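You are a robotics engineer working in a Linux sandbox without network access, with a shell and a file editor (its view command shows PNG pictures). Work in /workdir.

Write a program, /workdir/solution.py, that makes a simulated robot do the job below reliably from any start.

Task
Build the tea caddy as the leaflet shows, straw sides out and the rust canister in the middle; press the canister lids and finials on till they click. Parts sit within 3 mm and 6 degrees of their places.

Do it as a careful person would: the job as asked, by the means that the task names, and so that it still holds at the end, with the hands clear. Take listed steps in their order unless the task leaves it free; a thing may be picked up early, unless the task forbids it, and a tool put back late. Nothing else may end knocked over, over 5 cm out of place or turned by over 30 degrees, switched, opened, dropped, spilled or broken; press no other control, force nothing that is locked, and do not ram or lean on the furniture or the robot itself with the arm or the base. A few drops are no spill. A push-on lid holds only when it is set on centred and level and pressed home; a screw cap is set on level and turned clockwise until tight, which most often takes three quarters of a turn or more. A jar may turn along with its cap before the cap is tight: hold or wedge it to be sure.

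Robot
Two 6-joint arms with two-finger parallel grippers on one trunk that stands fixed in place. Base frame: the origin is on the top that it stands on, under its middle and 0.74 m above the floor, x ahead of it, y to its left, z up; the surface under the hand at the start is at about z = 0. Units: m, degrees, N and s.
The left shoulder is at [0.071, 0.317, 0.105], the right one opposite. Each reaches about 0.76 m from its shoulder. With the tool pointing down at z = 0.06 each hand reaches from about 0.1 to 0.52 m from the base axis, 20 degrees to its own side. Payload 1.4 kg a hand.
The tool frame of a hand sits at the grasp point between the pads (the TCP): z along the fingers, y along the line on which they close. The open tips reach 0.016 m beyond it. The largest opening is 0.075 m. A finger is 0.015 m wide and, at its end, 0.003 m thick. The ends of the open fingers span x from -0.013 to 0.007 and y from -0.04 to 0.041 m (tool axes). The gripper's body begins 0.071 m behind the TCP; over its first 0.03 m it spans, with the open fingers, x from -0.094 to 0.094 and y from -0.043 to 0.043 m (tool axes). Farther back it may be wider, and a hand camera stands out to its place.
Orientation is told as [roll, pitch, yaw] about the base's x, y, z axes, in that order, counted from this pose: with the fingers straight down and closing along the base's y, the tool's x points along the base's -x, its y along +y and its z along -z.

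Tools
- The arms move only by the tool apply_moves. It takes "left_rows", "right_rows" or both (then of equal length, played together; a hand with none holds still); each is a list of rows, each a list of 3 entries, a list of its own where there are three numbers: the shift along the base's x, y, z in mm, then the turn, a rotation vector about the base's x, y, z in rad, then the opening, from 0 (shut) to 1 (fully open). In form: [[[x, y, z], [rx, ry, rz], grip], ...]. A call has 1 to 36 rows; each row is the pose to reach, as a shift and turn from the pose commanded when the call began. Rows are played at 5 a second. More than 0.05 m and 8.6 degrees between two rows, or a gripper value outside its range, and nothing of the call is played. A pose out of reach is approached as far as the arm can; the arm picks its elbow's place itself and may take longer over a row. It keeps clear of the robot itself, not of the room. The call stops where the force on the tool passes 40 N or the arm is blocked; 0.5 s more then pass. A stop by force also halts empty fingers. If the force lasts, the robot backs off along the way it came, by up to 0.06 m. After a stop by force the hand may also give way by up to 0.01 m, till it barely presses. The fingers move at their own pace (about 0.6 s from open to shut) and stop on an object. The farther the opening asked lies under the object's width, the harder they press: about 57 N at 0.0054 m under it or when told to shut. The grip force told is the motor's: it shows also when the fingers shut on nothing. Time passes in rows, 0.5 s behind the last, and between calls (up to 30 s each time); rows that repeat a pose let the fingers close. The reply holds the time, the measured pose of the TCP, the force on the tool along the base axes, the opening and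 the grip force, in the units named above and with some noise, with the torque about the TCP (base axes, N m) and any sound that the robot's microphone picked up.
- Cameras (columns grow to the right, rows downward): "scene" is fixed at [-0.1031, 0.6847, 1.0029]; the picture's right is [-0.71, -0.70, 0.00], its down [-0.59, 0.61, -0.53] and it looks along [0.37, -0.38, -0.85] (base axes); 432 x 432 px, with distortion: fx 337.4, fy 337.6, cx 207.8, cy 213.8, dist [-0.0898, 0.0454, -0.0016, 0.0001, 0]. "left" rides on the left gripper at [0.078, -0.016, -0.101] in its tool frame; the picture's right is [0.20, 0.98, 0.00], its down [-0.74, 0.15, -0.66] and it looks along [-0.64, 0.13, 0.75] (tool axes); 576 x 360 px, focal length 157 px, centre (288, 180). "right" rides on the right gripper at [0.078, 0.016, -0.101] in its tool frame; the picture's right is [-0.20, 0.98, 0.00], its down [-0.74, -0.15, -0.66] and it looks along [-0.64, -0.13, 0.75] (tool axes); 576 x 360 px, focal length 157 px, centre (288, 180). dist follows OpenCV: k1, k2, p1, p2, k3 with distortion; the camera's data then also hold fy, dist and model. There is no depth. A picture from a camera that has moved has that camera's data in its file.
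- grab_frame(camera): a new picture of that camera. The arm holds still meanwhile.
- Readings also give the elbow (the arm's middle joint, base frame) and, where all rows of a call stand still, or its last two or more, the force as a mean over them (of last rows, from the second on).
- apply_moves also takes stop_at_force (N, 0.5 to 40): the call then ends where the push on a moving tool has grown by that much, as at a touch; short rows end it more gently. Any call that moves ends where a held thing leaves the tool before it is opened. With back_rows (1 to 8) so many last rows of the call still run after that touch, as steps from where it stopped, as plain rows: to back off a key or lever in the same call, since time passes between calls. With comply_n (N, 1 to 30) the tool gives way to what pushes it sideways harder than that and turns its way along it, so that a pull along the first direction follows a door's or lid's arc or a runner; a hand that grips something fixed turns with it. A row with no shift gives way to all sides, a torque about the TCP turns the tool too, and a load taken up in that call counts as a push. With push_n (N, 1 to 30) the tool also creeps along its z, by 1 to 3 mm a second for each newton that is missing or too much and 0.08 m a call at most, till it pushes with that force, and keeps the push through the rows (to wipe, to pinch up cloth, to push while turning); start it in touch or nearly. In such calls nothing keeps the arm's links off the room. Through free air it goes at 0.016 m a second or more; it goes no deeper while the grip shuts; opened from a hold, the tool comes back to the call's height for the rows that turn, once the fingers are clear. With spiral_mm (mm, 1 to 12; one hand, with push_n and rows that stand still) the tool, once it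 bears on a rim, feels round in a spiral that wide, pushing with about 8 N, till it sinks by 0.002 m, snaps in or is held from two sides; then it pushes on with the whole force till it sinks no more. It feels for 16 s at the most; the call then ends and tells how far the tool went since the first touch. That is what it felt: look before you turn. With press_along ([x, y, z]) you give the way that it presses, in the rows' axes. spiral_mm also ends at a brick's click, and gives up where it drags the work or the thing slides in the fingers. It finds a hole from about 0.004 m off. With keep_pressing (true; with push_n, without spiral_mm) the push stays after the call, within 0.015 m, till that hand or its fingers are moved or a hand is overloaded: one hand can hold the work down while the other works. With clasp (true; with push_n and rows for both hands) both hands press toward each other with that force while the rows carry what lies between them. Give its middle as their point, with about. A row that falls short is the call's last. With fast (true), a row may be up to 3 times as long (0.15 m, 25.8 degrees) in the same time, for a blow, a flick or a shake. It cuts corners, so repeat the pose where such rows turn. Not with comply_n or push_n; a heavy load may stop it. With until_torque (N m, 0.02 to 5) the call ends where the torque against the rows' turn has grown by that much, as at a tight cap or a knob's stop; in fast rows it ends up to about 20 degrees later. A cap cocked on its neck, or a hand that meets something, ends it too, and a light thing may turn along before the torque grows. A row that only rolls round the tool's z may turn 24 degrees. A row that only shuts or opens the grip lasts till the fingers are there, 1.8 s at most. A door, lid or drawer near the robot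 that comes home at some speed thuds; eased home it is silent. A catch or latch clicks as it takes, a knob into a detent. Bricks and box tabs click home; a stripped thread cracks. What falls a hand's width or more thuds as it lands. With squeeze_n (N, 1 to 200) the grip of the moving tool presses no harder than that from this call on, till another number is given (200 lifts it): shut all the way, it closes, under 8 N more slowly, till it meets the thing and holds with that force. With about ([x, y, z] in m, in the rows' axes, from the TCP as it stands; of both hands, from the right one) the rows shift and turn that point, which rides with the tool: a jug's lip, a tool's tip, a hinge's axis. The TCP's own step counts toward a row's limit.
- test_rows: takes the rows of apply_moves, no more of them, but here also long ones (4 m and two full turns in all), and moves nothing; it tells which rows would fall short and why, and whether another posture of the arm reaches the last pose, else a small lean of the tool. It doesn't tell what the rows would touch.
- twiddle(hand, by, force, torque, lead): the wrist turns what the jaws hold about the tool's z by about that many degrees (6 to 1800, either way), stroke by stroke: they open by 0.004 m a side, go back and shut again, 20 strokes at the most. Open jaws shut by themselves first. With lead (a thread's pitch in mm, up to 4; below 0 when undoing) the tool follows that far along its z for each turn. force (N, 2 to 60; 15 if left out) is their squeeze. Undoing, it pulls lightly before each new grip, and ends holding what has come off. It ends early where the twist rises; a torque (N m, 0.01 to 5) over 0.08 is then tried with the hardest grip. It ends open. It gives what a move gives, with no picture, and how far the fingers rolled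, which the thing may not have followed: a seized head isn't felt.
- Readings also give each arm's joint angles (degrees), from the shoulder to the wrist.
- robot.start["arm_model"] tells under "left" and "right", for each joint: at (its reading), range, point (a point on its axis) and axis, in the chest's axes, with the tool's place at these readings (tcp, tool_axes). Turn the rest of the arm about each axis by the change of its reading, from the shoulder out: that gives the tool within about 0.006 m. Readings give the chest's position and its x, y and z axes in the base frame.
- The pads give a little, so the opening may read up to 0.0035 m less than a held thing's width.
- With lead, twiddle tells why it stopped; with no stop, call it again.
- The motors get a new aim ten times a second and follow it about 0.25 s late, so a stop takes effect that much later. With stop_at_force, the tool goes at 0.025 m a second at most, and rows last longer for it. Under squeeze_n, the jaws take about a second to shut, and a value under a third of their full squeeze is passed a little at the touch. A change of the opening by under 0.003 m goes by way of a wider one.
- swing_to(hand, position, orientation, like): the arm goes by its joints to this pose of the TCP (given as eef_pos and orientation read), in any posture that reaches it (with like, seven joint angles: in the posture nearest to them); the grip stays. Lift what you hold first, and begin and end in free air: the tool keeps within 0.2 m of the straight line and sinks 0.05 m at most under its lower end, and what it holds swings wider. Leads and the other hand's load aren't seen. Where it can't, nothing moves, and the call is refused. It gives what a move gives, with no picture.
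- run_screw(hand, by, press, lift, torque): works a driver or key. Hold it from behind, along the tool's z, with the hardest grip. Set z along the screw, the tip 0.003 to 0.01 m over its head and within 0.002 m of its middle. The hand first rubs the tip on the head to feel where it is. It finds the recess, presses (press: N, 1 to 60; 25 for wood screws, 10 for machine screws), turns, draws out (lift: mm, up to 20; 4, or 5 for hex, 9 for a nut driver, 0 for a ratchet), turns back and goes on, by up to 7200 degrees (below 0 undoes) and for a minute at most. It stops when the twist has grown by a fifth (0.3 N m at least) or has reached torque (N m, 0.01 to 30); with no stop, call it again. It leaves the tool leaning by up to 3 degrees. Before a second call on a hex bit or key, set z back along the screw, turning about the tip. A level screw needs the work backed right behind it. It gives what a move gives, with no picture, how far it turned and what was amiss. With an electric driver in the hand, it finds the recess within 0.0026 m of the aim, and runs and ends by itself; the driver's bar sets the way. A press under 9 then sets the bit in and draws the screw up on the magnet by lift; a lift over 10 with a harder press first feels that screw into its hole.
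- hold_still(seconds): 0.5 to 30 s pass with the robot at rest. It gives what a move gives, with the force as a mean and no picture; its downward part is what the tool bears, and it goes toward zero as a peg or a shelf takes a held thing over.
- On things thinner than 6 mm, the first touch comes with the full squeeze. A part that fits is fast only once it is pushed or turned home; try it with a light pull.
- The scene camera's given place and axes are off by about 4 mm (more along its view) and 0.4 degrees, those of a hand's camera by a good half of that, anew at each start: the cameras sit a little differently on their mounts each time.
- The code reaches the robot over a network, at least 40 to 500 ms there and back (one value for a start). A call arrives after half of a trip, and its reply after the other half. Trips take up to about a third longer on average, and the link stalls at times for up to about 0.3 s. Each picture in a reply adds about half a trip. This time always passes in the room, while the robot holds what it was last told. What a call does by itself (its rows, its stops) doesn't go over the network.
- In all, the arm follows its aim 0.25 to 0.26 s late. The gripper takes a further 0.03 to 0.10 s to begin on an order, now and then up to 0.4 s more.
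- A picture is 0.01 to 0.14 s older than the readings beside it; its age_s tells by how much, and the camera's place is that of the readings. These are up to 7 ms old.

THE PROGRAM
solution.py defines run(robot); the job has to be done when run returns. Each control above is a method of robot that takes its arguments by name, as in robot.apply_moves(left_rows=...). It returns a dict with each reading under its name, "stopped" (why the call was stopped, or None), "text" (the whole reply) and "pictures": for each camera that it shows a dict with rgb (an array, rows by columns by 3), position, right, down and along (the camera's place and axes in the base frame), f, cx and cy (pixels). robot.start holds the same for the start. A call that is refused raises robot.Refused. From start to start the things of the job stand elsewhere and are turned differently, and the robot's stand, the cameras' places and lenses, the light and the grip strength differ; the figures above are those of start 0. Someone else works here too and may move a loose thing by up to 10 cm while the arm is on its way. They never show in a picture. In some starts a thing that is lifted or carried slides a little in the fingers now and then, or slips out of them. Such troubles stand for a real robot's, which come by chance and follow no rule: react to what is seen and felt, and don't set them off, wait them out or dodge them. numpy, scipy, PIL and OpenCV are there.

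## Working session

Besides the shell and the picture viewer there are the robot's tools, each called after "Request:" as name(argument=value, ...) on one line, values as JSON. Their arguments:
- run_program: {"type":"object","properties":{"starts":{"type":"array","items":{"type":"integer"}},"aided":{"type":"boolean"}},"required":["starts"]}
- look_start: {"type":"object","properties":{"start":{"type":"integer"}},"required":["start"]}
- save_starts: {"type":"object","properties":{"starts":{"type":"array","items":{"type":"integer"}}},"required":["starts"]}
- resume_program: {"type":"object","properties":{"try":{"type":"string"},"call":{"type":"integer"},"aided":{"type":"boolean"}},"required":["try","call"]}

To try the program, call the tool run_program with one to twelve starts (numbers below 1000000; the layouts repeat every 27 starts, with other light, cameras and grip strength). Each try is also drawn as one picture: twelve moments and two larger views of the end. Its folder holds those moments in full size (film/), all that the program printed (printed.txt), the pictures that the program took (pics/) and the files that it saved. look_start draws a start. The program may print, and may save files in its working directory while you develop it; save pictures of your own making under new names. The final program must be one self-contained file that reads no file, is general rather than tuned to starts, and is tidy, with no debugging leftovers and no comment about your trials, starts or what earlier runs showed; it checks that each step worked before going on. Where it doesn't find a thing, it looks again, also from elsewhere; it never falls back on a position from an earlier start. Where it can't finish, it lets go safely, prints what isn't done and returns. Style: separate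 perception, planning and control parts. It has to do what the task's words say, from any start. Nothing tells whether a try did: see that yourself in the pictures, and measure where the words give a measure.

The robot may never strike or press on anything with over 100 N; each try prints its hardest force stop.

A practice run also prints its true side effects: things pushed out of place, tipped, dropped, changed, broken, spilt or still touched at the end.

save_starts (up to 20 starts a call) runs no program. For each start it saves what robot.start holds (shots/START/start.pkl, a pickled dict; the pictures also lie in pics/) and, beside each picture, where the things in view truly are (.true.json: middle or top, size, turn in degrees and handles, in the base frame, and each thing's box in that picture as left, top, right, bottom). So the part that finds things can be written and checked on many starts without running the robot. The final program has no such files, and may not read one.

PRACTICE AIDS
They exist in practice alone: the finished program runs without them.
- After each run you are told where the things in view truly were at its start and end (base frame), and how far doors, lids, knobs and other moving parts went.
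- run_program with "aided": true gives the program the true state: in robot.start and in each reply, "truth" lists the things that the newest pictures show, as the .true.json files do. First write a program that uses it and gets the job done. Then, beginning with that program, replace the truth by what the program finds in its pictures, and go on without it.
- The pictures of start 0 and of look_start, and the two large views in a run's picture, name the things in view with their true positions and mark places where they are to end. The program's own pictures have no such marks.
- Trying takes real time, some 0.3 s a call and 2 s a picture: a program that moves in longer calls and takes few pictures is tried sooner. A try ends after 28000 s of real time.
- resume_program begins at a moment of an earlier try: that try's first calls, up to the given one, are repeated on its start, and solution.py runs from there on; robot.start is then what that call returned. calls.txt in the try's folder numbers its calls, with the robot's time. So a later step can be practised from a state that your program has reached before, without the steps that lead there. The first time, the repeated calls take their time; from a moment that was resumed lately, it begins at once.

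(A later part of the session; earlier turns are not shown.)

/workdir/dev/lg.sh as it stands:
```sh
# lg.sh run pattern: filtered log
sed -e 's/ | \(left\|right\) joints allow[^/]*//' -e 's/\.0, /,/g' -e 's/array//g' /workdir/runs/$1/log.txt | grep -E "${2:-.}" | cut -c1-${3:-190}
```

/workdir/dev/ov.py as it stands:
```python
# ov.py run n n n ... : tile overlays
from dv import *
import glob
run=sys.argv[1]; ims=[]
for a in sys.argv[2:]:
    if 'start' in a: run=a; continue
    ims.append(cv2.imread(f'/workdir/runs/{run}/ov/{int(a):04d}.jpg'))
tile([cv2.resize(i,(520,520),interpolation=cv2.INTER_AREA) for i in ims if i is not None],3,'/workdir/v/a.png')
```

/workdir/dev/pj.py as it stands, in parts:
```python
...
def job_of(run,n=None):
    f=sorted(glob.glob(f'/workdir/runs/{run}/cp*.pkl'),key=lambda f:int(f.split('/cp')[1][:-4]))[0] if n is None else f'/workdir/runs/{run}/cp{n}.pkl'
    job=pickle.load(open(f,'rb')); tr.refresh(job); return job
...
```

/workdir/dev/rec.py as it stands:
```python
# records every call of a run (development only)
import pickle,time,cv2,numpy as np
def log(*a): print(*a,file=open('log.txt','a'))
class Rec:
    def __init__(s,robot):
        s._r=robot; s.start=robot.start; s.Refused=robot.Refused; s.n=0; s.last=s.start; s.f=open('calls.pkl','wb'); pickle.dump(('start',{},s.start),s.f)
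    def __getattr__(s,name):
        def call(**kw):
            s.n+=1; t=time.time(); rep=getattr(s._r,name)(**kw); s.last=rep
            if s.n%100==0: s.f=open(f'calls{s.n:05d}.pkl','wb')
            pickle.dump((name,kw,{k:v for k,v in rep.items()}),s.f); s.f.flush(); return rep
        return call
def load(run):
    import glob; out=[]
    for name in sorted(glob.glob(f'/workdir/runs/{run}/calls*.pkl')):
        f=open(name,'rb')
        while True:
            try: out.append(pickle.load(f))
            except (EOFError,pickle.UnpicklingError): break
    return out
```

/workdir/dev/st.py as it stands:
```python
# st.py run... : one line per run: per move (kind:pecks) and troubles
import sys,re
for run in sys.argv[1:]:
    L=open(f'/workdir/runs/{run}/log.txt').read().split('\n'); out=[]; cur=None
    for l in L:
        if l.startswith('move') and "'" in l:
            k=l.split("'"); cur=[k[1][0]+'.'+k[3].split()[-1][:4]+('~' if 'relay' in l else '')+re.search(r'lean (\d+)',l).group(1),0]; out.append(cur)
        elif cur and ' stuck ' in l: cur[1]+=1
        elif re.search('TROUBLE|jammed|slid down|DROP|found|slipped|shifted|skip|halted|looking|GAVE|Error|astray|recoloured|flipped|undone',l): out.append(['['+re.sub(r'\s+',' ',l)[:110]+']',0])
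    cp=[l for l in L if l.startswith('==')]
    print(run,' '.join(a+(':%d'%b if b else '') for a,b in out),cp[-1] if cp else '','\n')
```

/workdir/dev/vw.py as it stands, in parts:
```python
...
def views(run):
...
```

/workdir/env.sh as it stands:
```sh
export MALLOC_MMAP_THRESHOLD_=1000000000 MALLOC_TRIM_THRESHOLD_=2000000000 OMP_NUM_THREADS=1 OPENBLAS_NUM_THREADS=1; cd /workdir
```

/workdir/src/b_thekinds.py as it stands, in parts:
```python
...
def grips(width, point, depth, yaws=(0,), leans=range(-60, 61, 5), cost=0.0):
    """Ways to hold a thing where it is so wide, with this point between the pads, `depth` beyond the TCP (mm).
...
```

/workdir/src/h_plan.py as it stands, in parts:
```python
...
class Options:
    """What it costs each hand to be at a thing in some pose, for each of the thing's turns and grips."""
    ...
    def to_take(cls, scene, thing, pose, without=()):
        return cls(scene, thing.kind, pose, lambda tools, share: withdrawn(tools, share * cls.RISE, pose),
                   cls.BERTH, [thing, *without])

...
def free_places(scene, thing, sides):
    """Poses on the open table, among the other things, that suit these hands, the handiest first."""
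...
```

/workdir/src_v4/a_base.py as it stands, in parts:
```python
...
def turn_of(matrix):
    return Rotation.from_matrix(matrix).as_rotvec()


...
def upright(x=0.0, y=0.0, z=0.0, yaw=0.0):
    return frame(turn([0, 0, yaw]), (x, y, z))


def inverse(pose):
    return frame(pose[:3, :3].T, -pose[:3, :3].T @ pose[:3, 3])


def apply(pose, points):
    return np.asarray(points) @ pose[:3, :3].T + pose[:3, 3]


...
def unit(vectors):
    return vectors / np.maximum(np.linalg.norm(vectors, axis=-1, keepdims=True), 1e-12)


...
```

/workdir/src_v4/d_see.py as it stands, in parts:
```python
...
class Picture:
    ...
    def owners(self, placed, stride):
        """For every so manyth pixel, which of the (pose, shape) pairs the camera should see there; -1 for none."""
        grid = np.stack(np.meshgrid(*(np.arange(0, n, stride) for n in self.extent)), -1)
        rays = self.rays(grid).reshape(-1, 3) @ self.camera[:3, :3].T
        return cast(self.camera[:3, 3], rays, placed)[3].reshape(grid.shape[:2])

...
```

```bash
cd /workdir; . ./env.sh; cat > dev/t7.py <<'E'
from pj import *
np.set_printoptions(precision=0,suppress=True,linewidth=250)
job=job_of('022_start64',422); sc=job.scene
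kind=PANELS[41]; t=[t for t in sc.things if t.kind is kind][0]
spot=next(free_places(sc,t,['left']))[:2,3]; print(spot); sel=np.flatnonzero(kind.widths>.05); print(len(sel))
print('lean',np.array([np.degrees(np.arctan2(*(kind.rests[2].pose@g)[[0,2],2]*(1,-1))) for g in kind.grips[sel]]))
print('xdir',np.array([(kind.rests[2].pose@g)[1,1] for g in kind.grips[sel]]))
for rest in (2,1):
  for yaw in range(0,360 if rest==1 else 180,30):
    pose=upright(*spot,0,yaw*DEG)@kind.rests[rest].pose
    print(rest,yaw,Options.to_take(sc,t,pose).costs['left'].min(0)[sel])
E
python dev/t7.py | sed 's/inf/ - /g'
```

```text
[0. 0.]
44
lean [  60.   50.   40.   30.   20.   10.    0.  -10.  -20.  -30.  -40.  -60.  -50.  -40.  -30.  -20.  -10.    0.   10.   20.   30.   40.  120.  130.  140.  150.  160.  170.  180. -170. -160. -150. -140. -120. -130. -140. -150. -160. -170.  180.  170.
  160.  150.  140.]
xdir [ 1.  1.  1.  1.  1.  1.  1.  1.  1.  1.  1. -1. -1. -1. -1. -1. -1. -1. -1. -1. -1. -1. -1. -1. -1. -1. -1. -1. -1. -1. -1. -1. -1.  1.  1.  1.  1.  1.  1.  1.  1.  1.  1.  1.]
2 0 [ -   -   -   -   -   -   -   -   -   -   -   -   -   -   -   -   -   -   -   -   -   -   -   -   -   -   -   -   -   -   -   -   -   -   -   -   -   -   -   -   -   -   -   - ]
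2 30 [ -   -   -  22.  4.  3.  2.  3.  -   -   -   -   -   -   -   -   -   -   -   -   -   -   -   -   -   -   -   -   -   -   -   -   -   -   -   -   -   -   -   -   -   -   -   - ]
2 60 [ -   -   -   6.  1.  0.  0.  0.  1.  -   -   -   -   -   -   -   -   -   -   -   -   -   -   -   -   -   -   -   -   -   -   -   -   -   -   -   -   -   -   -   -   -   -   - ]
2 90 [ -   -   -   8.  4.  6. 17.  -   -   -   -   -   -   -   -  19. 14.  9.  -   -   -   -   -   -   -   -   -   -   -   -   -   -   -   -   -   -   -   -   -   -   -   -   -   - ]
2 120 [ -   -   -   -   3.  -   -   -   -   -   -   -   -   -   -  16.  -   -   -   -   -   -   -   -   -   -   -   -   -   -   -   -   -   -   -   -   -   -   -   -   -   -   -   - ]
2 150 [ -   -   -   -   -   -   -   -   -   -   -   -   -   -   -   -   -   -   -   -   -   -   -   -   -   -   -   -   -   -   -   -   -   -   -   -   -   -   -   -   -   -   -   - ]
1 0 [ -   -   -   -   -   -   -   -   -   -   -   2.  -   -   -   -   -   -   -   -   -   -   -   -   -   -   -   -   -   -   -   -   -   1.  -   -   -   -   -   -   -   -   -   - ]
1 30 [ -   -   -   -   -   -   -   -   -   -   -   1.  -   -   -   -   -   -   -   -   -   -   -   -   -   -   -   -   -   -   -   -   -   -   -   -   -   -   -   -   -   -   -   - ]
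1 60 [ -   -   -   -   -   -   -   -   -   -   -   2.  -   -   -   -   -   -   -   -   -   -   -   -   -   -   -   -   -   -   -   -   -   -   -   -   -   -   -   -   -   -   -   - ]
1 90 [ -   -   -   -   -   -   -   -   -  30. 29.  -   -   -   -   -   -   -   -   -   -   -   -   -   -   -   -   -   -   -   -   -   -   -   -   -   -   -   -   -   -   -   -   - ]
1 120 [ -   -   -   -   -   -   -   -   -   -   -   -   -   -   -   -   -   -   -   -   -   -   -   -   -   -   -   -   -   -   -   -   -   -   -   -   -   -   -   -   -   -   -   - ]
1 150 [ -   -   -   -   -   -   -   -   -   6.  3.  2.  5. 24.  -   -   -   -   -   -   -   -   -   -   -   -   -   -   -   -   -   -   -   -   -   -   -   -   -   -   -   -   -   - ]
1 180 [ -   -   -   -   -   -   -   -   -   -   -   1.  -   -   -   -   -   -   -   -   -   -   -   -   -   -   -   -   -   -   -   -   -   2.  -   -   -   -   -   -   -   -   -   - ]
1 210 [ -   -   -   -   -   -   -   -   -   -   -   -   -   -   -   -   -   -   -   -   -   -   -   -   -   -   -   -   -   -   -   -   -   1.  -   -   -   -   -   -   -   -   -   - ]
1 240 [ -   -   -   -   -   -   -   -   -   -   -   -   -   -   -   -   -   -   -   -   -   -   -   -   -   -   -   -   -   -   -   -   -   2.  -   -   -   -   -   -   -   -   -   - ]
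1 270 [ -   -   -   -   -   -   -   -   -   -   -   -   -   -   -   -   -   -   -   -   -   -   -   -   -   -   -   -   -   -   -  30. 29.  -   -   -   -   -   -   -   -   -   -   - ]
1 300 [ -   -   -   -   -   -   -   -   -   -   -   -   -   -   -   -   -   -   -   -   -   -   -   -   -   -   -   -   -   -   -   -   -   -   -   -   -   -   -   -   -   -   -   - ]
1 330 [ -   -   -   -   -   -   -   -   -   -   -   -   -   -   -   -   -   -   -   -   -   -   -   -   -   -   -   -   -   -   -   6.  3.  2.  5. 24.  -   -   -   -   -   -   -   - ]
```

```bash
cd /workdir; . ./env.sh; timeout 500 python dev/pj.py 022_start65 022_start62 | cut -c1-400; cat solution.py
```

```text
022_start65 23 48 nisters l0:0 l5:1 l5:1|er lids r0~:4 l5:1 r0~:4 l5:1 r5~:4 l5:1|posts l5:0 l10:1 l25:4 l20:4|panels l5:1 l5:1 l5:2 l0~:5 l5:2|collar l0:0|finials l0:2 l0:2 l25:5 l30:8|rst lid l10:1
022_start62 23 34 nisters l5:0 l0:0 l0:0|er lids r10:1 r10:1 r15:2|posts l5:0 l5:0 l10:1 l10:3|panels l5:1 l5:1 l5:2 l5:2|collar l10:1|finials l5:2 l5:2 l5:2 r20:4|rst lid r20:2
import sys; sys.path.insert(0,'/workdir/dev'); import tr
def run(robot): tr.start(robot)
```

Request:
run_program(starts=[38,39,40,41])

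```text
start 38: the program ran to its end; ended at 1586 s after 1016 calls; force stops 0; side effects: none; picture: runs/023_start38/film.png
truly, at the start (base frame, m): caddy plinth middle [0.334, 0.265, 0.048], turned 94.0 degrees; teal tea canister middle [0.459, 0.471, 0.021], turned 108.0 degrees; rust tea canister middle [0.266, 0.756, 0.021], turned -176.0 degrees; golden tea canister middle [0.464, 0.57, 0.021], turned 79.0 degrees; grooved post middle [0.55, 0.523, 0.03], turned 60.0 degrees; grooved post middle [0.491, 0.352, 0.03], turned -126.0 degrees; grooved post middle [0.147, 0.262, 0.03], turned -36.0 degrees; grooved post middle [0.522, 0.194, 0.03], turned 124.0 degrees; short straw panel middle [0.251, 0.547, 0.035], turned -127.0 degrees; short straw panel middle [0.283, 0.523, 0.035], turned -127.0 degrees; long straw panel middle [0.315, 0.499, 0.035], turned -127.0 degrees; long straw panel middle [0.347, 0.475, 0.035], turned -127.0 degrees; caddy collar middle [0.22, -0.013, 0.005], turned 85.0 degrees; sunburst lid middle [0.452, 0.002, 0.016], turned -89.0 degrees; canister lid middle [0.502, -0.279, 0.006], turned -55.0 degrees; canister lid middle [0.454, -0.202, 0.006], turned -51.0 degrees
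truly, at the end (base frame, m): caddy plinth middle [0.333, 0.264, 0.048], turned 93.0 degrees; grooved post middle [0.287, 0.181, 0.048], turned 3.0 degrees; grooved post middle [0.279, 0.341, 0.048], turned -177.0 degrees; long straw panel middle [0.284, 0.261, 0.048], turned -87.0 degrees; caddy collar middle [0.333, 0.263, 0.083], turned 93.0 degrees; sunburst lid middle [0.332, 0.263, 0.097], turned -87.0 degrees; brass finial middle [0.287, 0.182, 0.1], turned -149.0 degrees; brass finial middle [0.387, 0.186, 0.1], turned 35.0 degrees; brass finial middle [0.379, 0.346, 0.1], turned 91.0 degrees; brass finial middle [0.279, 0.342, 0.1], turned 79.0 degrees; panel rack middle [0.299, 0.511, 0.009], turned -127.0 degrees
undone []

start 39: the program ran to its end; ended at 1101 s after 764 calls; force stops 0; side effects: none; picture: runs/023_start39/film.png
truly, at the start (base frame, m): caddy plinth middle [0.339, 0.237, 0.048], turned -2.0 degrees; teal tea canister middle [0.423, 0.577, 0.021], turned -109.0 degrees; rust tea canister middle [0.476, 0.647, 0.021], turned 73.0 degrees; golden tea canister middle [0.164, 0.558, 0.021], turned -136.0 degrees; grooved post middle [0.49, 0.544, 0.03], turned 164.0 degrees; grooved post middle [0.489, 0.367, 0.03], turned -14.0 degrees; grooved post middle [0.334, 0.377, 0.03], turned -16.0 degrees; grooved post middle [0.628, 0.682, 0.03], turned -169.0 degrees; short straw panel middle [0.3, 0.47, 0.035], turned -94.0 degrees; short straw panel middle [0.34, 0.467, 0.035], turned -94.0 degrees; long straw panel middle [0.38, 0.464, 0.035], turned -94.0 degrees; long straw panel middle [0.42, 0.461, 0.035], turned -94.0 degrees; caddy collar middle [0.228, -0.017, 0.005], turned -60.0 degrees; sunburst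 lid middle [0.489, 0.002, 0.016], turned -81.0 degrees; canister lid middle [0.375, -0.141, 0.006], turned -21.0 degrees; canister lid middle [0.616, -0.093, 0.006], turned -114.0 degrees
truly, at the end (base frame, m): caddy plinth middle [0.343, 0.223, 0.048], turned 8.0 degrees; grooved post middle [0.429, 0.184, 0.048], turned -173.0 degrees; grooved post middle [0.257, 0.262, 0.048], turned 6.0 degrees; short straw panel middle [0.264, 0.212, 0.048], turned -82.0 degrees; caddy collar middle [0.343, 0.224, 0.083], turned 8.0 degrees; sunburst lid middle [0.343, 0.224, 0.097], turned 8.0 degrees; brass finial middle [0.257, 0.262, 0.1], turned 61.0 degrees; brass finial middle [0.416, 0.284, 0.1], turned 65.0 degrees; brass finial middle [0.27, 0.163, 0.1], turned 45.0 degrees; brass finial middle [0.429, 0.185, 0.1], turned -117.0 degrees
undone []

start 40: the program ran to its end; ended at 898 s after 594 calls; force stops 0; side effects: none; picture: runs/023_start40/film.png
truly, at the start (base frame, m): caddy plinth middle [0.325, 0.234, 0.048], turned -91.0 degrees; teal tea canister middle [0.491, 0.655, 0.021], turned -85.0 degrees; rust tea canister middle [0.479, 0.549, 0.021], turned -176.0 degrees; golden tea canister middle [0.42, 0.597, 0.021], turned -86.0 degrees; grooved post middle [0.315, 0.614, 0.03], turned 121.0 degrees; grooved post middle [0.271, 0.531, 0.03], turned -131.0 degrees; grooved post middle [0.306, 0.712, 0.03], turned -172.0 degrees; grooved post middle [0.185, 0.415, 0.03], turned 175.0 degrees; short straw panel middle [0.287, 0.451, 0.035], turned -90.0 degrees; short straw panel middle [0.327, 0.451, 0.035], turned -90.0 degrees; long straw panel middle [0.367, 0.45, 0.035], turned -90.0 degrees; long straw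 panel middle [0.407, 0.45, 0.035], turned -90.0 degrees; caddy collar middle [0.278, -0.012, 0.005], turned -78.0 degrees; sunburst lid middle [0.466, 0.001, 0.016], turned -162.0 degrees; canister lid middle [0.47, -0.226, 0.006], turned -111.0 degrees; canister lid middle [0.322, -0.17, 0.006], turned -86.0 degrees
truly, at the end (base frame, m): caddy plinth middle [0.325, 0.234, 0.048], turned -91.0 degrees; grooved post middle [0.277, 0.315, 0.048], turned 86.0 degrees; grooved post middle [0.373, 0.153, 0.048], turned 88.0 degrees; grooved post middle [0.273, 0.155, 0.048], turned 89.0 degrees; short straw panel middle [0.323, 0.154, 0.048], turned -1.0 degrees; long straw panel middle [0.274, 0.236, 0.048], turned -91.0 degrees; caddy collar middle [0.325, 0.234, 0.083], turned -91.0 degrees; sunburst lid middle [0.325, 0.234, 0.097], turned 89.0 degrees; brass finial middle [0.277, 0.315, 0.1], turned 79.0 degrees; brass finial middle [0.273, 0.156, 0.1], turned -8.0 degrees; brass finial middle [0.377, 0.313, 0.1], turned 136.0 degrees; brass finial middle [0.373, 0.153, 0.1], turned -49.0 degrees
undone []

start 41: the program ran to its end; ended at 1367 s after 857 calls; force stops 0; side effects: none; picture: runs/023_start41/film.png
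truly, at the start (base frame, m): caddy plinth middle [0.295, 0.239, 0.048], turned 108.0 degrees; teal tea canister middle [0.457, 0.694, 0.021], turned -44.0 degrees; rust tea canister middle [0.305, 0.629, 0.021], turned 122.0 degrees; golden tea canister middle [0.211, 0.566, 0.021], turned -80.0 degrees; grooved post middle [0.504, 0.36, 0.03], turned -52.0 degrees; grooved post middle [0.475, 0.488, 0.03], turned 157.0 degrees; grooved post middle [0.477, 0.631, 0.03], turned 91.0 degrees; grooved post middle [0.525, 0.227, 0.03], turned 142.0 degrees; short straw panel middle [0.263, 0.455, 0.035], turned -90.0 degrees; short straw panel middle [0.303, 0.456, 0.035], turned -90.0 degrees; long straw panel middle [0.343, 0.456, 0.035], turned -90.0 degrees; long straw panel middle [0.383, 0.456, 0.035], turned -90.0 degrees; caddy collar middle [0.3, -0.02, 0.005], turned -90.0 degrees; sunburst lid middle [0.47, -0.025, 0.016], turned -122.0 degrees; canister lid middle [0.178, 0.011, 0.006], turned 37.0 degrees; canister lid middle [0.404, -0.174, 0.006], turned -56.0 degrees
truly, at the end (base frame, m): caddy plinth middle [0.295, 0.239, 0.048], turned 109.0 degrees; grooved post middle [0.222, 0.299, 0.048], turned -163.0 degrees; grooved post middle [0.274, 0.147, 0.048], turned 106.0 degrees; long straw panel middle [0.248, 0.223, 0.048], turned -71.0 degrees; caddy collar middle [0.295, 0.239, 0.083], turned -71.0 degrees; sunburst lid middle [0.295, 0.239, 0.097], turned -71.0 degrees; brass finial middle [0.223, 0.299, 0.1], turned 15.0 degrees; brass finial middle [0.368, 0.179, 0.1], turned 53.0 degrees; brass finial middle [0.273, 0.147, 0.1], turned 77.0 degrees; brass finial middle [0.317, 0.331, 0.1], turned -22.0 degrees
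undone []
```

```bash
cd /workdir; . ./env.sh; python dev/st.py 023_start38 023_start39 023_start40 023_start41
```

```text
023_start38 [26 found 23] l.cani0:1 l.cani5 l.cani0 r.lid~0 l.lid0:3 r.lid~0 l.lid0 r.lid~5 l.lid0 l.post5 l.post10 l.post20 l.post5:1 l.post20 [431 halted None row 1 (row 1: the arm would meet the robot's body; short by 0.006 m and 0.0 degrees)] [431 TROUBLE the left arm was stopped] l.post20 [437 halted None row 1 (row 1: the arm would meet the robot's body; short by 0.005 m and 0.0 degrees)] [437 TROUBLE the left arm was stopped] l.post25 [438 halted None row 17 (row 17: the arm would meet the robot's body; short by 0.003 m and 9.0 degrees)] [438 TROUBLE the left arm was stopped on its way] l.post10 [442 halted None row 2 (row 2: the arm would meet the robot's body; short by 0.004 m and 1.0 degrees)] [444 halted None row 1 (row 1: the arm would meet the robot's body; short by 0.004 m and 1.0 degrees)] [445 halted None row 1 (row 1: the arm would meet the robot's body; short by 0.009 m and 0.0 degrees)] [445 TROUBLE the left arm was stopped] r.post~35 [455 shifted? post False] [455 shifted? post False] l.post5 l.pane5 l.pane5 l.pane5 l.pane~0 l.pane5 l.coll0 l.fini5 l.fini25 l.fini30:20 [875 TROUBLE the finial does not go in] l.fini5:2 l.fini~70 l.fini45 [955 shifted? finial False] [955 shifted? finial False] [959 TROUBLE the finial is not where it was] [966 found again finial at [220.5 58.3 0.2] from [247.5 27.2]] l.fini5 l.lid10 [undone []] == checkpoint 1014 t=1579 cpu=258 real=2320 

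023_start39 [26 found 23] l.cani5 l.cani25 l.cani0 l.lid20 r.lid~0 l.lid0 r.lid~30 l.lid0 l.post5:1 l.post10 l.post15 l.post~60 l.post5 l.post5 [401 shifted? plinth True] l.post5 [433 shifted? plinth True] l.pane5 l.pane5 l.pane5 l.pane10:1 l.coll0 l.fini5 l.fini10 l.fini15 r.fini~35 l.fini10 l.lid20 [undone []] == checkpoint 762 t=1095 cpu=190 real=1478 

023_start40 [26 found 23] l.cani25 l.cani10 l.cani0 l.lid15 l.lid25 r.lid~0 l.lid0 l.post5 l.post5 l.post5 l.post10 l.pane5 l.pane5 l.pane0 l.pane0 l.coll0 l.fini0 l.fini5 l.fini5 l.fini0 l.lid10 [undone []] == checkpoint 592 t=891 cpu=140 real=1147 

023_start41 [26 found 23] l.cani30 l.cani5:20 [214 TROUBLE the rust canister does not go in] l.cani0 l.cani0 l.lid0:7 r.lid~0 l.lid0:1 r.lid~0 l.lid0 l.post10 l.post15 l.post15:1 l.post25:2 [573 slipped? True] l.pane10 l.pane5 l.pane5 l.pane5 l.coll5 l.fini5 l.fini10 l.fini5 l.fini5 l.lid20 [undone []] == checkpoint 855 t=1360 cpu=183 real=1852 
```

```bash
cd /workdir; . ./env.sh; bash dev/lg.sh 023_start41 . 175 | awk '/rust canister.,/{f=1} f{print} /TROUBLE/{exit}' | grep -v -E "entry2|press" | head -34; bash dev/lg.sh 023_start41 . 175 | awk '/TROUBLE/{f=1} f{print} /golden canister.,/{if(f)exit}' | grep -v -E "entry2|press" | head -34; python dev/ov.py 023_start41 $(ls runs/023_start41/ov | sed 's/.jpg//' | awk '$1>=64 && $1<=100 {print $1+0}' | head -9)
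```

```text
move ('left', 'rust canister', ([321,627,  0.0]), 'to', ([307,238, 18.0]), '', 'cost 0.2 lean 5')
57 above     err [0.0 0.0 0.0 0.0 0.0 0.0] F [-1 -2 -1] w 54.7 seen True 0.90/0.83/1/n117
59 take      err [ 0.1  0.2  1.4  0.1 -0.3  0.1] F [ 1  1 -1] w 54.7 seen True 0.86/0.72/0/n142
61 take0     err [-1.1  0.4  0.3  0.1  0.1  0.1] F [-5 -7 -1] w 54.7 seen True 0.75/0.58/1/n157
64 gripped   err [-1.0 -0.2 -1.5  0.0  0.1  0.1] F [0 1 0] w 38.8
67 lifted    err [0.0 0.0 0.0 0.0 0.0 0.0] F [ 1  1 -2] w 38.6 seen True 0.74/0.62/1/n147 Sin [ 1.1 -0.1 30.1] sd [0.5 0.5 0.6] pl None
69 above     err [0.0 0.0 0.0 0.0 0.0 0.0] F [2 0 0] w 38.6 seen True 0.54/0.44/15/n144 Sin [ 1.6 -0.2 33.2] sd [0.4 0.5 0.6] pl True
72 entry     err [-0.5 -0.5 -0.4 -0.0  0.1 -0.2] F [ 0 -1  1] w 38.6 seen False 0.38/0.14/0/n125 in [ 1.6 -0.2 33.2] sd [0.4 0.4 0.6] pl True miss rust canister
73 down 2.9  err [-0.1 -0.7  2.5 -0.0  0.0  0.2] F [1 0 9] w 38.6
75 stuck     err [ 0.2 -0.2  2.3  0.0 -0.1  0.2] F [0 0 3] w 38.6 seen False 0.30/0.16/0/n127 in [ 1.6 -0.2 33.2] sd [0.4 0.4 0.6] pl True miss rust canister
78 entry     err [-0.7  1.3  0.0 -0.0  0.1  0.1] F [ 3 -2  0] w 38.6 seen False 0.37/0.27/1/n123 in [ 1.6 -0.2 33.2] sd [0.3 0.5 0.6] pl True miss rust canister
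80 down 2.9  err [ 0.1  0.4  1.8 -0.0 -0.2  0.2] F [0 0 8] w 38.6
82 stuck     err [ 0.2  0.9  1.7  0.2 -0.3  0.3] F [0 2 3] w 38.6 seen True 0.47/0.30/1/n124 in [ 1.7 -0.1 33.4] sd [0.3 0.4 0.6] pl True
85 entry     err [-1.4 -0.1 -1.1  0.0  0.3 -0.4] F [-1  1 -1] w 38.6 seen False 0.46/0.22/0/n124 in [ 1.7 -0.1 33.4] sd [0.3 0.4 0.6] pl True miss rust canister
87 down 2.9  err [-1.3  1.0 -0.3 -0.0 -0.0  0.0] F [1 0 6] w 38.6
89 stuck     err [-1.2  2.0  0.1  0.1 -0.0  0.3] F [0 0 3] w 38.6 seen False 0.44/0.35/0/n129 in [ 1.7 -0.1 33.4] sd [0.3 0.4 0.6] pl True miss rust canister
92 entry     err [-0.3  0.3 -0.4  0.2  0.0 -0.1] F [ 4 -1  0] w 38.6 seen False 0.42/0.24/0/n122 in [ 1.7 -0.1 33.4] sd [0.3 0.4 0.6] pl True miss rust canister
93 down 2.9  err [-0.3  0.3  1.7  0.2  0.0 -0.1] F [ 4 -1  8] w 38.6
95 stuck     err [-0.6  0.3  2.0  0.2 -0.1 -0.1] F [0 1 4] w 38.6 seen False 0.41/0.25/0/n125 in [ 1.7 -0.1 33.4] sd [0.3 0.4 0.6] pl True miss rust canister
98 entry     err [ 0.1  0.5 -0.9  0.1  0.2 -0.0] F [ 2 -2  0] w 38.6 seen False 0.39/0.15/0/n127 in [ 1.7 -0.1 33.4] sd [0.3 0.4 0.6] pl True miss rust canister
99 down 2.9  err [-0.3  0.4  1.2  0.2  0.0  0.0] F [1 0 8] w 38.6
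101 stuck     err [-0.2  0.4  1.6  0.1  0.0  0.1] F [1 0 4] w 38.6 seen False 0.41/0.22/0/n129 in [ 1.7 -0.1 33.4] sd [0.3 0.4 0.6] pl True miss rust canister
104 entry     err [-0.6  1.0 -0.6  0.1  0.1  0.5] F [ 3  0 -1] w 38.6 seen False 0.43/0.25/0/n123 in [ 1.7 -0.1 33.4] sd [0.3 0.4 0.6] pl True miss rust canister
106 down 2.9  err [ 0.5 -0.0  1.7  0.2 -0.2  0.2] F [1 0 8] w 38.6
108 stuck     err [ 0.6 -0.1  1.9  0.1 -0.3  0.1] F [-1  1  2] w 38.6 seen False 0.48/0.25/0/n124 in [ 1.7 -0.1 33.4] sd [0.3 0.4 0.6] pl True miss rust canister
111 above     err [0.0 0.0 0.0 0.0 0.0 0.0] F [ 0 -1  0] w 38.6 seen True 0.57/0.50/1/n139 in [ 1.7 -0.2 33.6] sd [0.3 0.4 0.5] pl True
114 entry     err [-0.6  0.6 -0.3  0.1  0.2  0.1] F [-1  0  1] w 38.6 seen False 0.29/0.13/0/n128 in [ 1.7 -0.2 33.6] sd [0.3 0.4 0.5] pl True miss rust canister
116 down 2.9  err [-0.3  0.5  1.0 -0.1 -0.2 -0.0] F [ 3 -2  7] w 38.6
118 stuck     err [-0.3  0.6  1.1  0.0 -0.2 -0.1] F [ 0 -1  3] w 38.6 seen True 0.48/0.30/0/n124 in [ 1.8 -0.2 33.7] sd [0.3 0.3 0.5] pl True
121 entry     err [-1.1  1.6 -0.3 -0.1  0.1  0.2] F [-2  0 -2] w 38.6 seen False 0.42/0.33/0/n123 in [ 1.8 -0.2 33.7] sd [0.2 0.4 0.5] pl True miss rust canister
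123 down 2.9  err [ 0.9 -0.2  1.2  0.1  0.0  0.1] F [ 1 -1  8] w 38.6
125 stuck     err [ 0.5  0.7  1.4  0.1 -0.1  0.0] F [ 0 -1  2] w 38.6 seen False 0.42/0.29/0/n127 in [ 1.8 -0.2 33.7] sd [0.2 0.4 0.5] pl True miss rust canister
128 entry     err [-0.5 -0.6 -1.0 -0.1  0.3 -0.1] F [-2  0 -1] w 38.6 seen False 0.34/0.10/0/n127 in [ 1.8 -0.2 33.7] sd [0.3 0.3 0.5] pl True miss rust canister
130 down 2.9  err [ 0.3 -1.1  1.7 -0.2  0.1 -0.1] F [ 0 -1  7] w 38.6
214 TROUBLE the rust canister does not go in
217 above     err [0.0 0.0 0.0 0.0 0.0 0.0] F [ 0 -1  0] w 38.6 seen True 0.72/0.47/3/n150 Sin [ 1.2 -0.2 34.0] sd [0.3 0.4 0.5] pl True
222 seated    err [ 1.2 -0.9  1.8 -0.5 -0.2 -0.0] F [0 1 1] w 38.6 seen True 0.69/0.53/0/n145 in [ 1.0 -0.2 34.1] sd [0.3 0.4 0.4] pl True
223 opened    err [0.0 0.0 0.0 0.0 0.0 0.0] F [-1  1 -2] w 47.9
225 left      err [0.0 0.0 0.0 0.0 0.0 0.0] F [ 0  1 -1] w 47.9 seen True 0.91/0.70/1/n140
225 off seat [ 1.1 -1.0  1.6 -0.5  0.5 -0.0]
== checkpoint 225 t=374 cpu=62 real=481
move ('left', 'rust canister', ([181, 99,  0.0]), 'to', ([307,239, 18.0]), '', 'cost 1.0 lean 0')
228 above     err [0.0 0.0 0.0 0.0 0.0 0.0] F [-1  1  0] w 54.9 seen True 0.89/0.83/0/n125
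230 take      err [-0.4 -1.6  1.3 -0.0 -0.1 -0.3] F [-1 -1  2] w 54.9 seen True 0.88/0.69/0/n149
232 take0     err [-0.7 -0.4  3.0 -0.0 -0.1 -0.3] F [0 1 1] w 54.9 seen True 0.80/0.51/1/n166
236 gripped   err [ 0.6  0.3  0.1  0.1  0.1 -0.2] F [ 0 -1  0] w 39.7
239 lifted    err [0.0 0.0 0.0 0.0 0.0 0.0] F [-1  0 -2] w 39.7 seen True 0.75/0.56/0/n147 Sin [-0.5 -0.1 32.1] sd [0.3 0.5 0.6] pl True
241 above     err [0.0 0.0 0.0 0.0 0.0 0.0] F [0 0 0] w 39.7 seen True 0.67/0.53/0/n150 in [-0.6 -0.1 32.2] sd [0.3 0.4 0.5] pl True
244 entry     err [-0.3  0.3 -0.0  0.1  0.0  0.2] F [1 1 0] w 39.7 seen False 0.49/0.25/0/n146 in [-0.6 -0.1 32.2] sd [0.3 0.4 0.5] pl True miss rust canister
245 down 2.9  err [ 0.3 -0.2 -2.6 -0.1 -0.1 -0.2] F [-2  1  3] w 39.7
247 seated    err [ 0.2  0.2  0.3  0.0 -0.1 -0.1] F [-1  0 -1] w 39.7 seen True 0.51/0.45/0/n140 in [-0.4 -0.2 32.1] sd [0.3 0.3 0.5] pl True
248 opened    err [0.0 0.0 0.0 0.0 0.0 0.0] F [ 0  1 -2] w 47.9
250 left      err [0.0 0.0 0.0 0.0 0.0 0.0] F [ 1  0 -2] w 47.9 seen True 0.68/0.39/1/n125
250 off seat [-0.4  0.6  0.7  0.1 -0.2 -0.1]
== checkpoint 250 t=412 cpu=69 real=526
move ('left', 'golden canister', ([226,566, -0.0]), 'to', ([293,283, 18.0]), '', 'cost 0.1 lean 0')
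```

View /workdir/v/a.png

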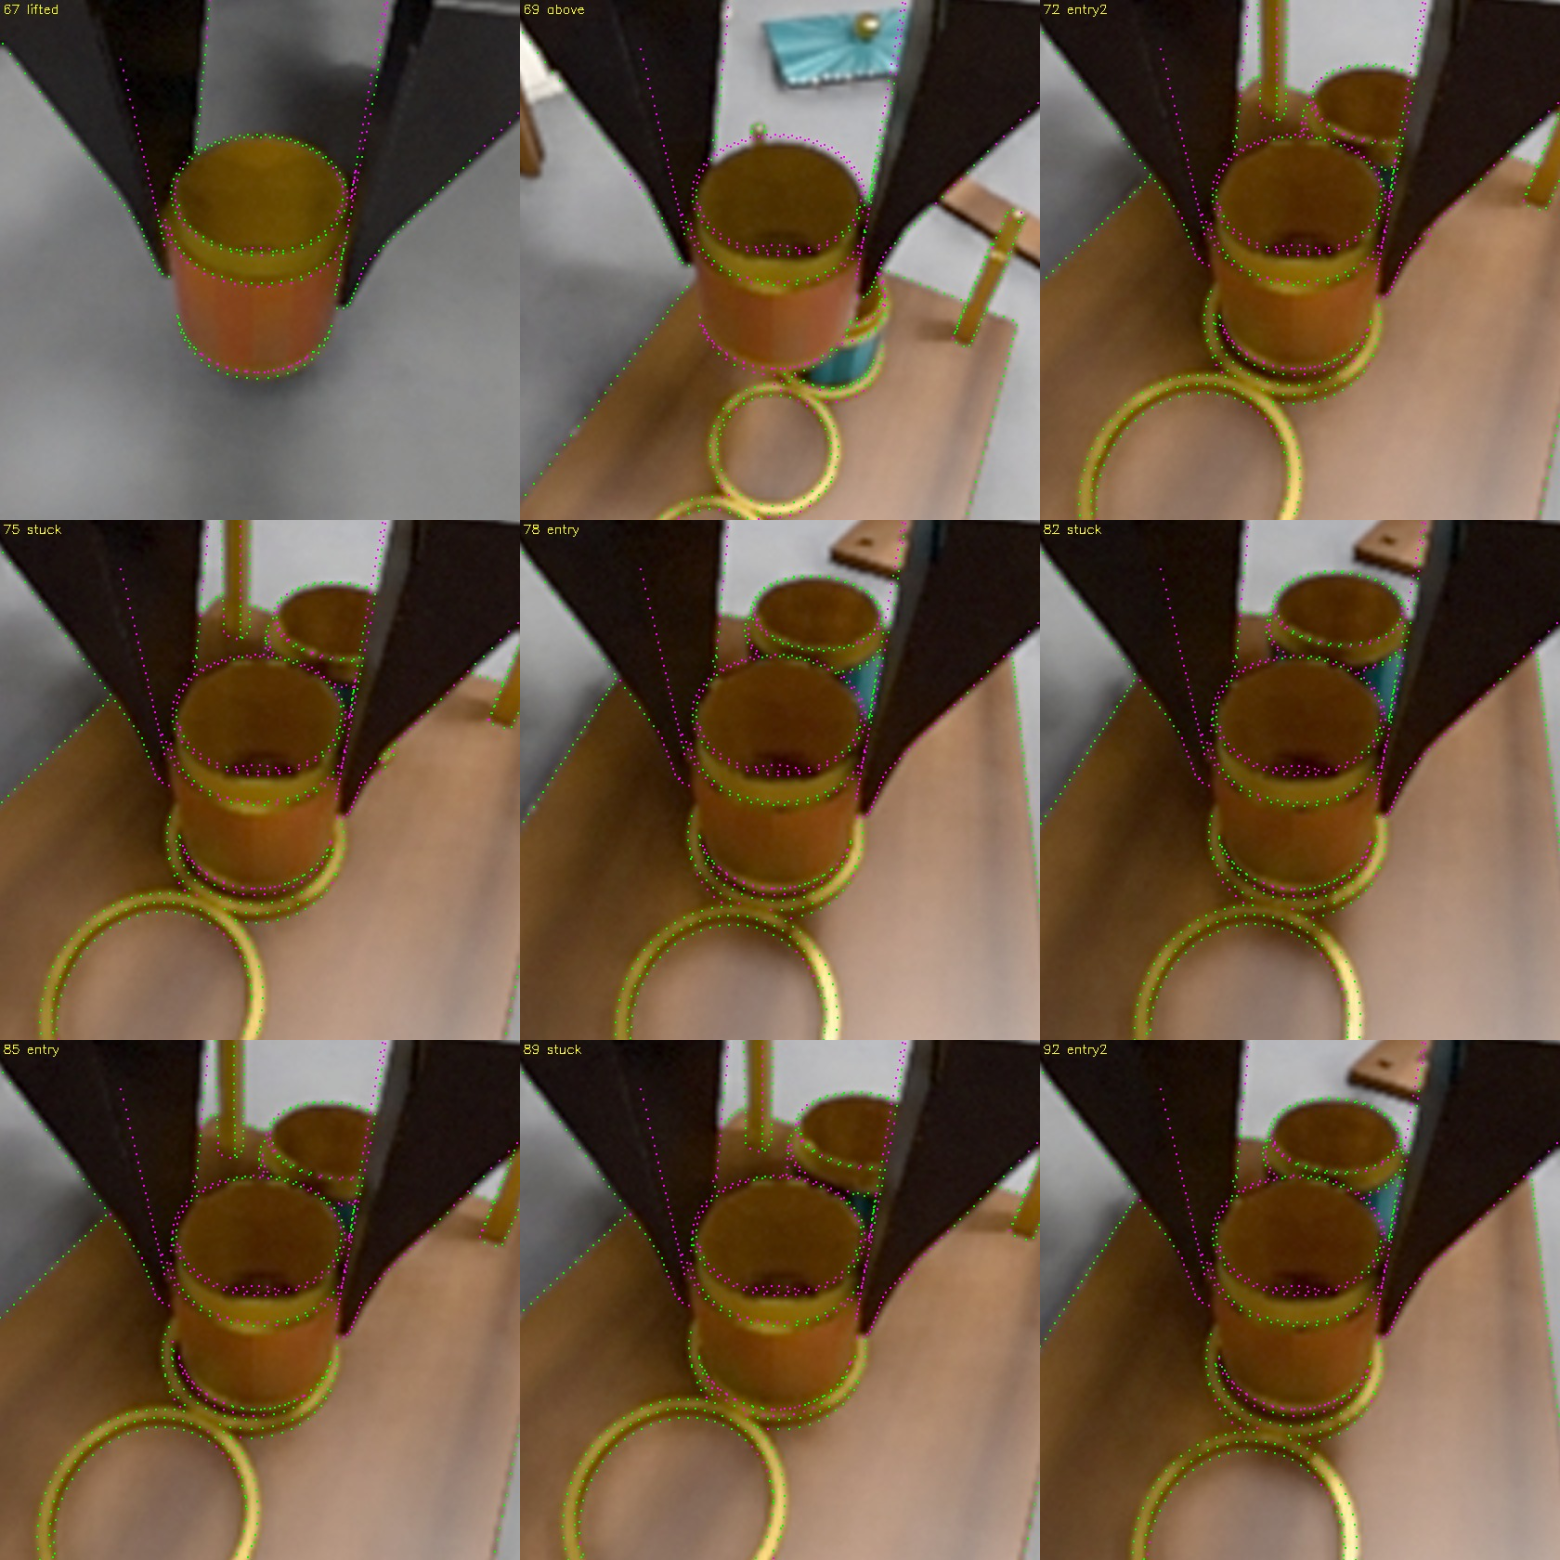

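```bash
cd /workdir; . ./env.sh; cat > dev/t8.py <<'E'
from vw import *
import re
np.set_printoptions(precision=1,suppress=True,linewidth=200)
def corr(a,b,region):
    rows, columns = np.nonzero(cv2.erode(region.astype(np.uint8), np.ones((5, 5)), borderValue=0))
    old, new = (np.dstack(np.gradient(cv2.GaussianBlur(p.tint, (0, 0), 1.2), axis=(0, 1))) for p in (a, b))
    ok=(rows>8)&(rows<350)&(columns>8)&(columns<565); rows,columns=rows[ok],columns[ok]; o=unit(old[rows, columns].ravel())
    S=[(0,0)]+[s for s in itertools.product(range(-6,7,2),(-2,0,2)) if s!=(0,0)]
    v=[o @ unit(new[rows + i, columns + j].ravel()) for i, j in S]; k=1+int(np.argmax(v[1:]))
    return '%.2f %.2f %s'%(v[0],v[k],S[k]),v[k]-v[0]
for run in sys.argv[1:]:
  L={int(l.split()[0]):l for l in open(f'/workdir/runs/{run}/log.txt') if ' seen ' in l}; last=None; N=S=0
  for p in views(run):
    if p.held is None or 'panel' in p.things[p.held][0].name: last=None; continue
    if last is not None and last.n==p.n: continue
    N+=1; m=re.search(r'seen (\w+) ([\d.]+)/([-\d.]+)/(\d+)',L[p.n]); s=' Sin' in L[p.n]; S+=s
    if s and last is not None:
        c,d=corr(last,p,p.owners([p.placed[p.held],p.placed[-1]],1)==0); D=inverse(p.hp)@p.things[p.held][1]@inverse(inverse(last.hp)@last.things[last.held][1])
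        if int(m.group(4))>4 or d>0.03 or m.group(1)=='False': print(run,p.n,p.tag,p.things[p.held][0].name,m.group(0),'corr',c,'moved',(apply(D,(0,0,.006))-(0,0,.006))/MM,'%.1f'%(turn_of(D[:3,:3])[1]/DEG))
    last=p
  print(run,N,S)
E
python dev/t8.py 023_start38 023_start39 023_start40 023_start41 022_start62 022_start64 022_start72
```

```text
023_start38 78 entry rust canister seen True 0.53/0.43/7 corr 0.54 0.78 (-2, 0) moved [ 0.0 -0.0  1.9] 0.4
023_start38 103 above golden canister seen True 0.84/0.73/0 corr 0.30 0.33 (2, 0) moved [ 0.0  0.0 -0.2] -0.0
023_start38 155 above canister lid seen True 0.96/0.77/0 corr 0.24 0.32 (0, -2) moved [0.0 0.0 0.2] 0.1
023_start38 235 above canister lid seen True 0.89/0.75/0 corr 0.21 0.30 (0, -2) moved [0.0 0.0 0.2] 0.1
023_start38 285 above canister lid seen True 0.75/0.62/0 corr 0.24 0.32 (0, -2) moved [-0.0  0.0  0.2] -0.0
023_start38 386 seated post seen False 0.38/-0.01/1 corr 0.45 0.48 (-4, 0) moved [-0.0  0.0 -0.0] -0.0
023_start38 489 above post seen True 0.78/0.65/1 corr 0.20 0.26 (2, 0) moved [-0.0 -0.0  0.3] -0.3
023_start38 730 above finial seen True 0.85/0.57/1 corr 0.34 0.37 (-2, 0) moved [-0.4 -0.1 -0.5] -0.0
023_start38 878 above finial seen True 0.88/0.83/0 corr 0.22 0.26 (6, 2) moved [ 0.1 -0.0  0.2] -0.2
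023_start38 900 above finial seen True 0.90/0.60/0 corr 0.63 0.79 (0, 2) moved [ 0.0 -0.0  0.1] 0.2
023_start38 980 above finial seen True 0.91/0.67/0 corr 0.67 0.74 (0, 2) moved [0.0 0.0 0.0] 0.2
023_start38 142 45
023_start39 615 above finial seen True 0.95/0.75/0 corr -0.07 0.12 (-6, -2) moved [-0.0 -0.0 -0.0] 0.4
023_start39 723 above finial seen True 0.82/0.65/0 corr 0.18 0.46 (0, 2) moved [-0.0 -0.0  0.0] 0.0
023_start39 88 32
023_start40 94 above golden canister seen True 0.91/0.66/0 corr 0.17 0.22 (2, 2) moved [-0.1 -0.0 -0.3] -0.3
023_start40 122 above canister lid seen True 0.89/0.43/0 corr 0.26 0.34 (0, 2) moved [ 0.1  0.0 -0.3] -0.1
023_start40 554 above finial seen True 0.94/0.68/0 corr 0.37 0.61 (2, 0) moved [-0.0  0.0 -0.2] 0.5
023_start40 67 21
023_start41 69 above rust canister seen True 0.54/0.44/15 corr 0.13 0.61 (-4, 0) moved [ 0.4 -0.0  3.1] 0.3
023_start41 374 above canister lid seen True 0.96/0.82/0 corr 0.63 0.66 (2, 2) moved [0.0 0.0 0.1] -0.1
023_start41 430 above canister lid seen True 0.95/0.79/0 corr 0.56 0.61 (0, 2) moved [0.0 0.0 0.0] -0.1
023_start41 517 seated post seen False 0.41/-0.04/0 corr 0.49 0.51 (-2, 0) moved [0.0 0.0 0.0] 0.0
023_start41 534 above post seen True 0.76/0.65/10 corr 0.29 0.51 (-4, 0) moved [ 0.8 -0.0  2.4] -0.5
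023_start41 573 above post seen True 0.74/0.55/2 corr 0.45 0.67 (-4, 0) moved [ 1.4 -0.1  3.5] -2.2
023_start41 598 seated post seen False 0.43/0.07/0 corr 0.55 0.51 (2, 0) moved [-0.0  0.0  0.0] -0.0
023_start41 821 above finial seen True 0.82/0.40/3 corr 0.68 0.73 (0, -2) moved [ 0.2 -0.0  1.3] 0.4
023_start41 138 39
022_start62 117 above canister lid seen True 0.89/0.51/0 corr 0.58 0.68 (0, 2) moved [-0.0  0.0  0.0] 0.1
022_start62 209 above canister lid seen True 0.81/0.44/0 corr 0.26 0.51 (6, -2) moved [0.0 0.0 0.3] -0.4
022_start62 248 seated post seen False 0.20/0.04/0 corr 0.47 0.42 (-2, 0) moved [-0.0  0.0 -0.0] 0.0
022_start62 308 seated post seen False 0.33/0.07/0 corr 0.58 0.55 (-2, 0) moved [ 0.0  0.0 -0.0] 0.0
022_start62 347 seated post seen False 0.39/0.16/0 corr 0.47 0.40 (0, 2) moved [ 0.0 -0.0 -0.0] 0.0
022_start62 70 24
022_start64 247 above canister lid seen True 0.61/0.44/0 corr 0.15 0.24 (2, 2) moved [-0.0 -0.0 -0.2] -0.2
022_start64 419 seated post seen False 0.14/-0.06/0 corr 0.38 0.31 (2, 0) moved [-0.0  0.0 -0.0] -0.0
022_start64 626 above finial seen True 0.90/0.55/0 corr 0.44 0.53 (2, 0) moved [ 0.0  0.0 -0.0] 0.4
022_start64 649 above finial seen True 0.94/0.52/0 corr 0.44 0.48 (-2, 0) moved [0.0 0.0 0.3] -0.1
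022_start64 698 above finial seen True 0.82/0.80/0 corr 0.59 0.67 (0, 2) moved [-0.0 -0.0 -0.1] 0.1
022_start64 90 47
022_start72 211 above canister lid seen True 0.88/0.80/0 corr 0.51 0.56 (0, 2) moved [-0.1 -0.0 -0.1] -0.4
022_start72 236 above canister lid seen True 0.90/0.87/0 corr 0.28 0.43 (2, -2) moved [-0.1  0.0  0.2] 0.1
022_start72 310 above canister lid seen True 0.93/0.62/0 corr 0.25 0.33 (0, 2) moved [-0.0 -0.0  0.3] -0.2
022_start72 422 seated post seen False 0.46/0.21/0 corr 0.47 0.40 (-2, 0) moved [-0.0  0.0 -0.0] 0.0
022_start72 706 above finial seen True 0.87/0.61/0 corr 0.52 0.74 (0, 2) moved [-0.0 -0.0  0.1] 0.2
022_start72 759 above finial seen True 0.81/0.31/0 corr 0.07 0.36 (6, 2) moved [-0.1 -0.0  0.3] -0.1
022_start72 83 36
```

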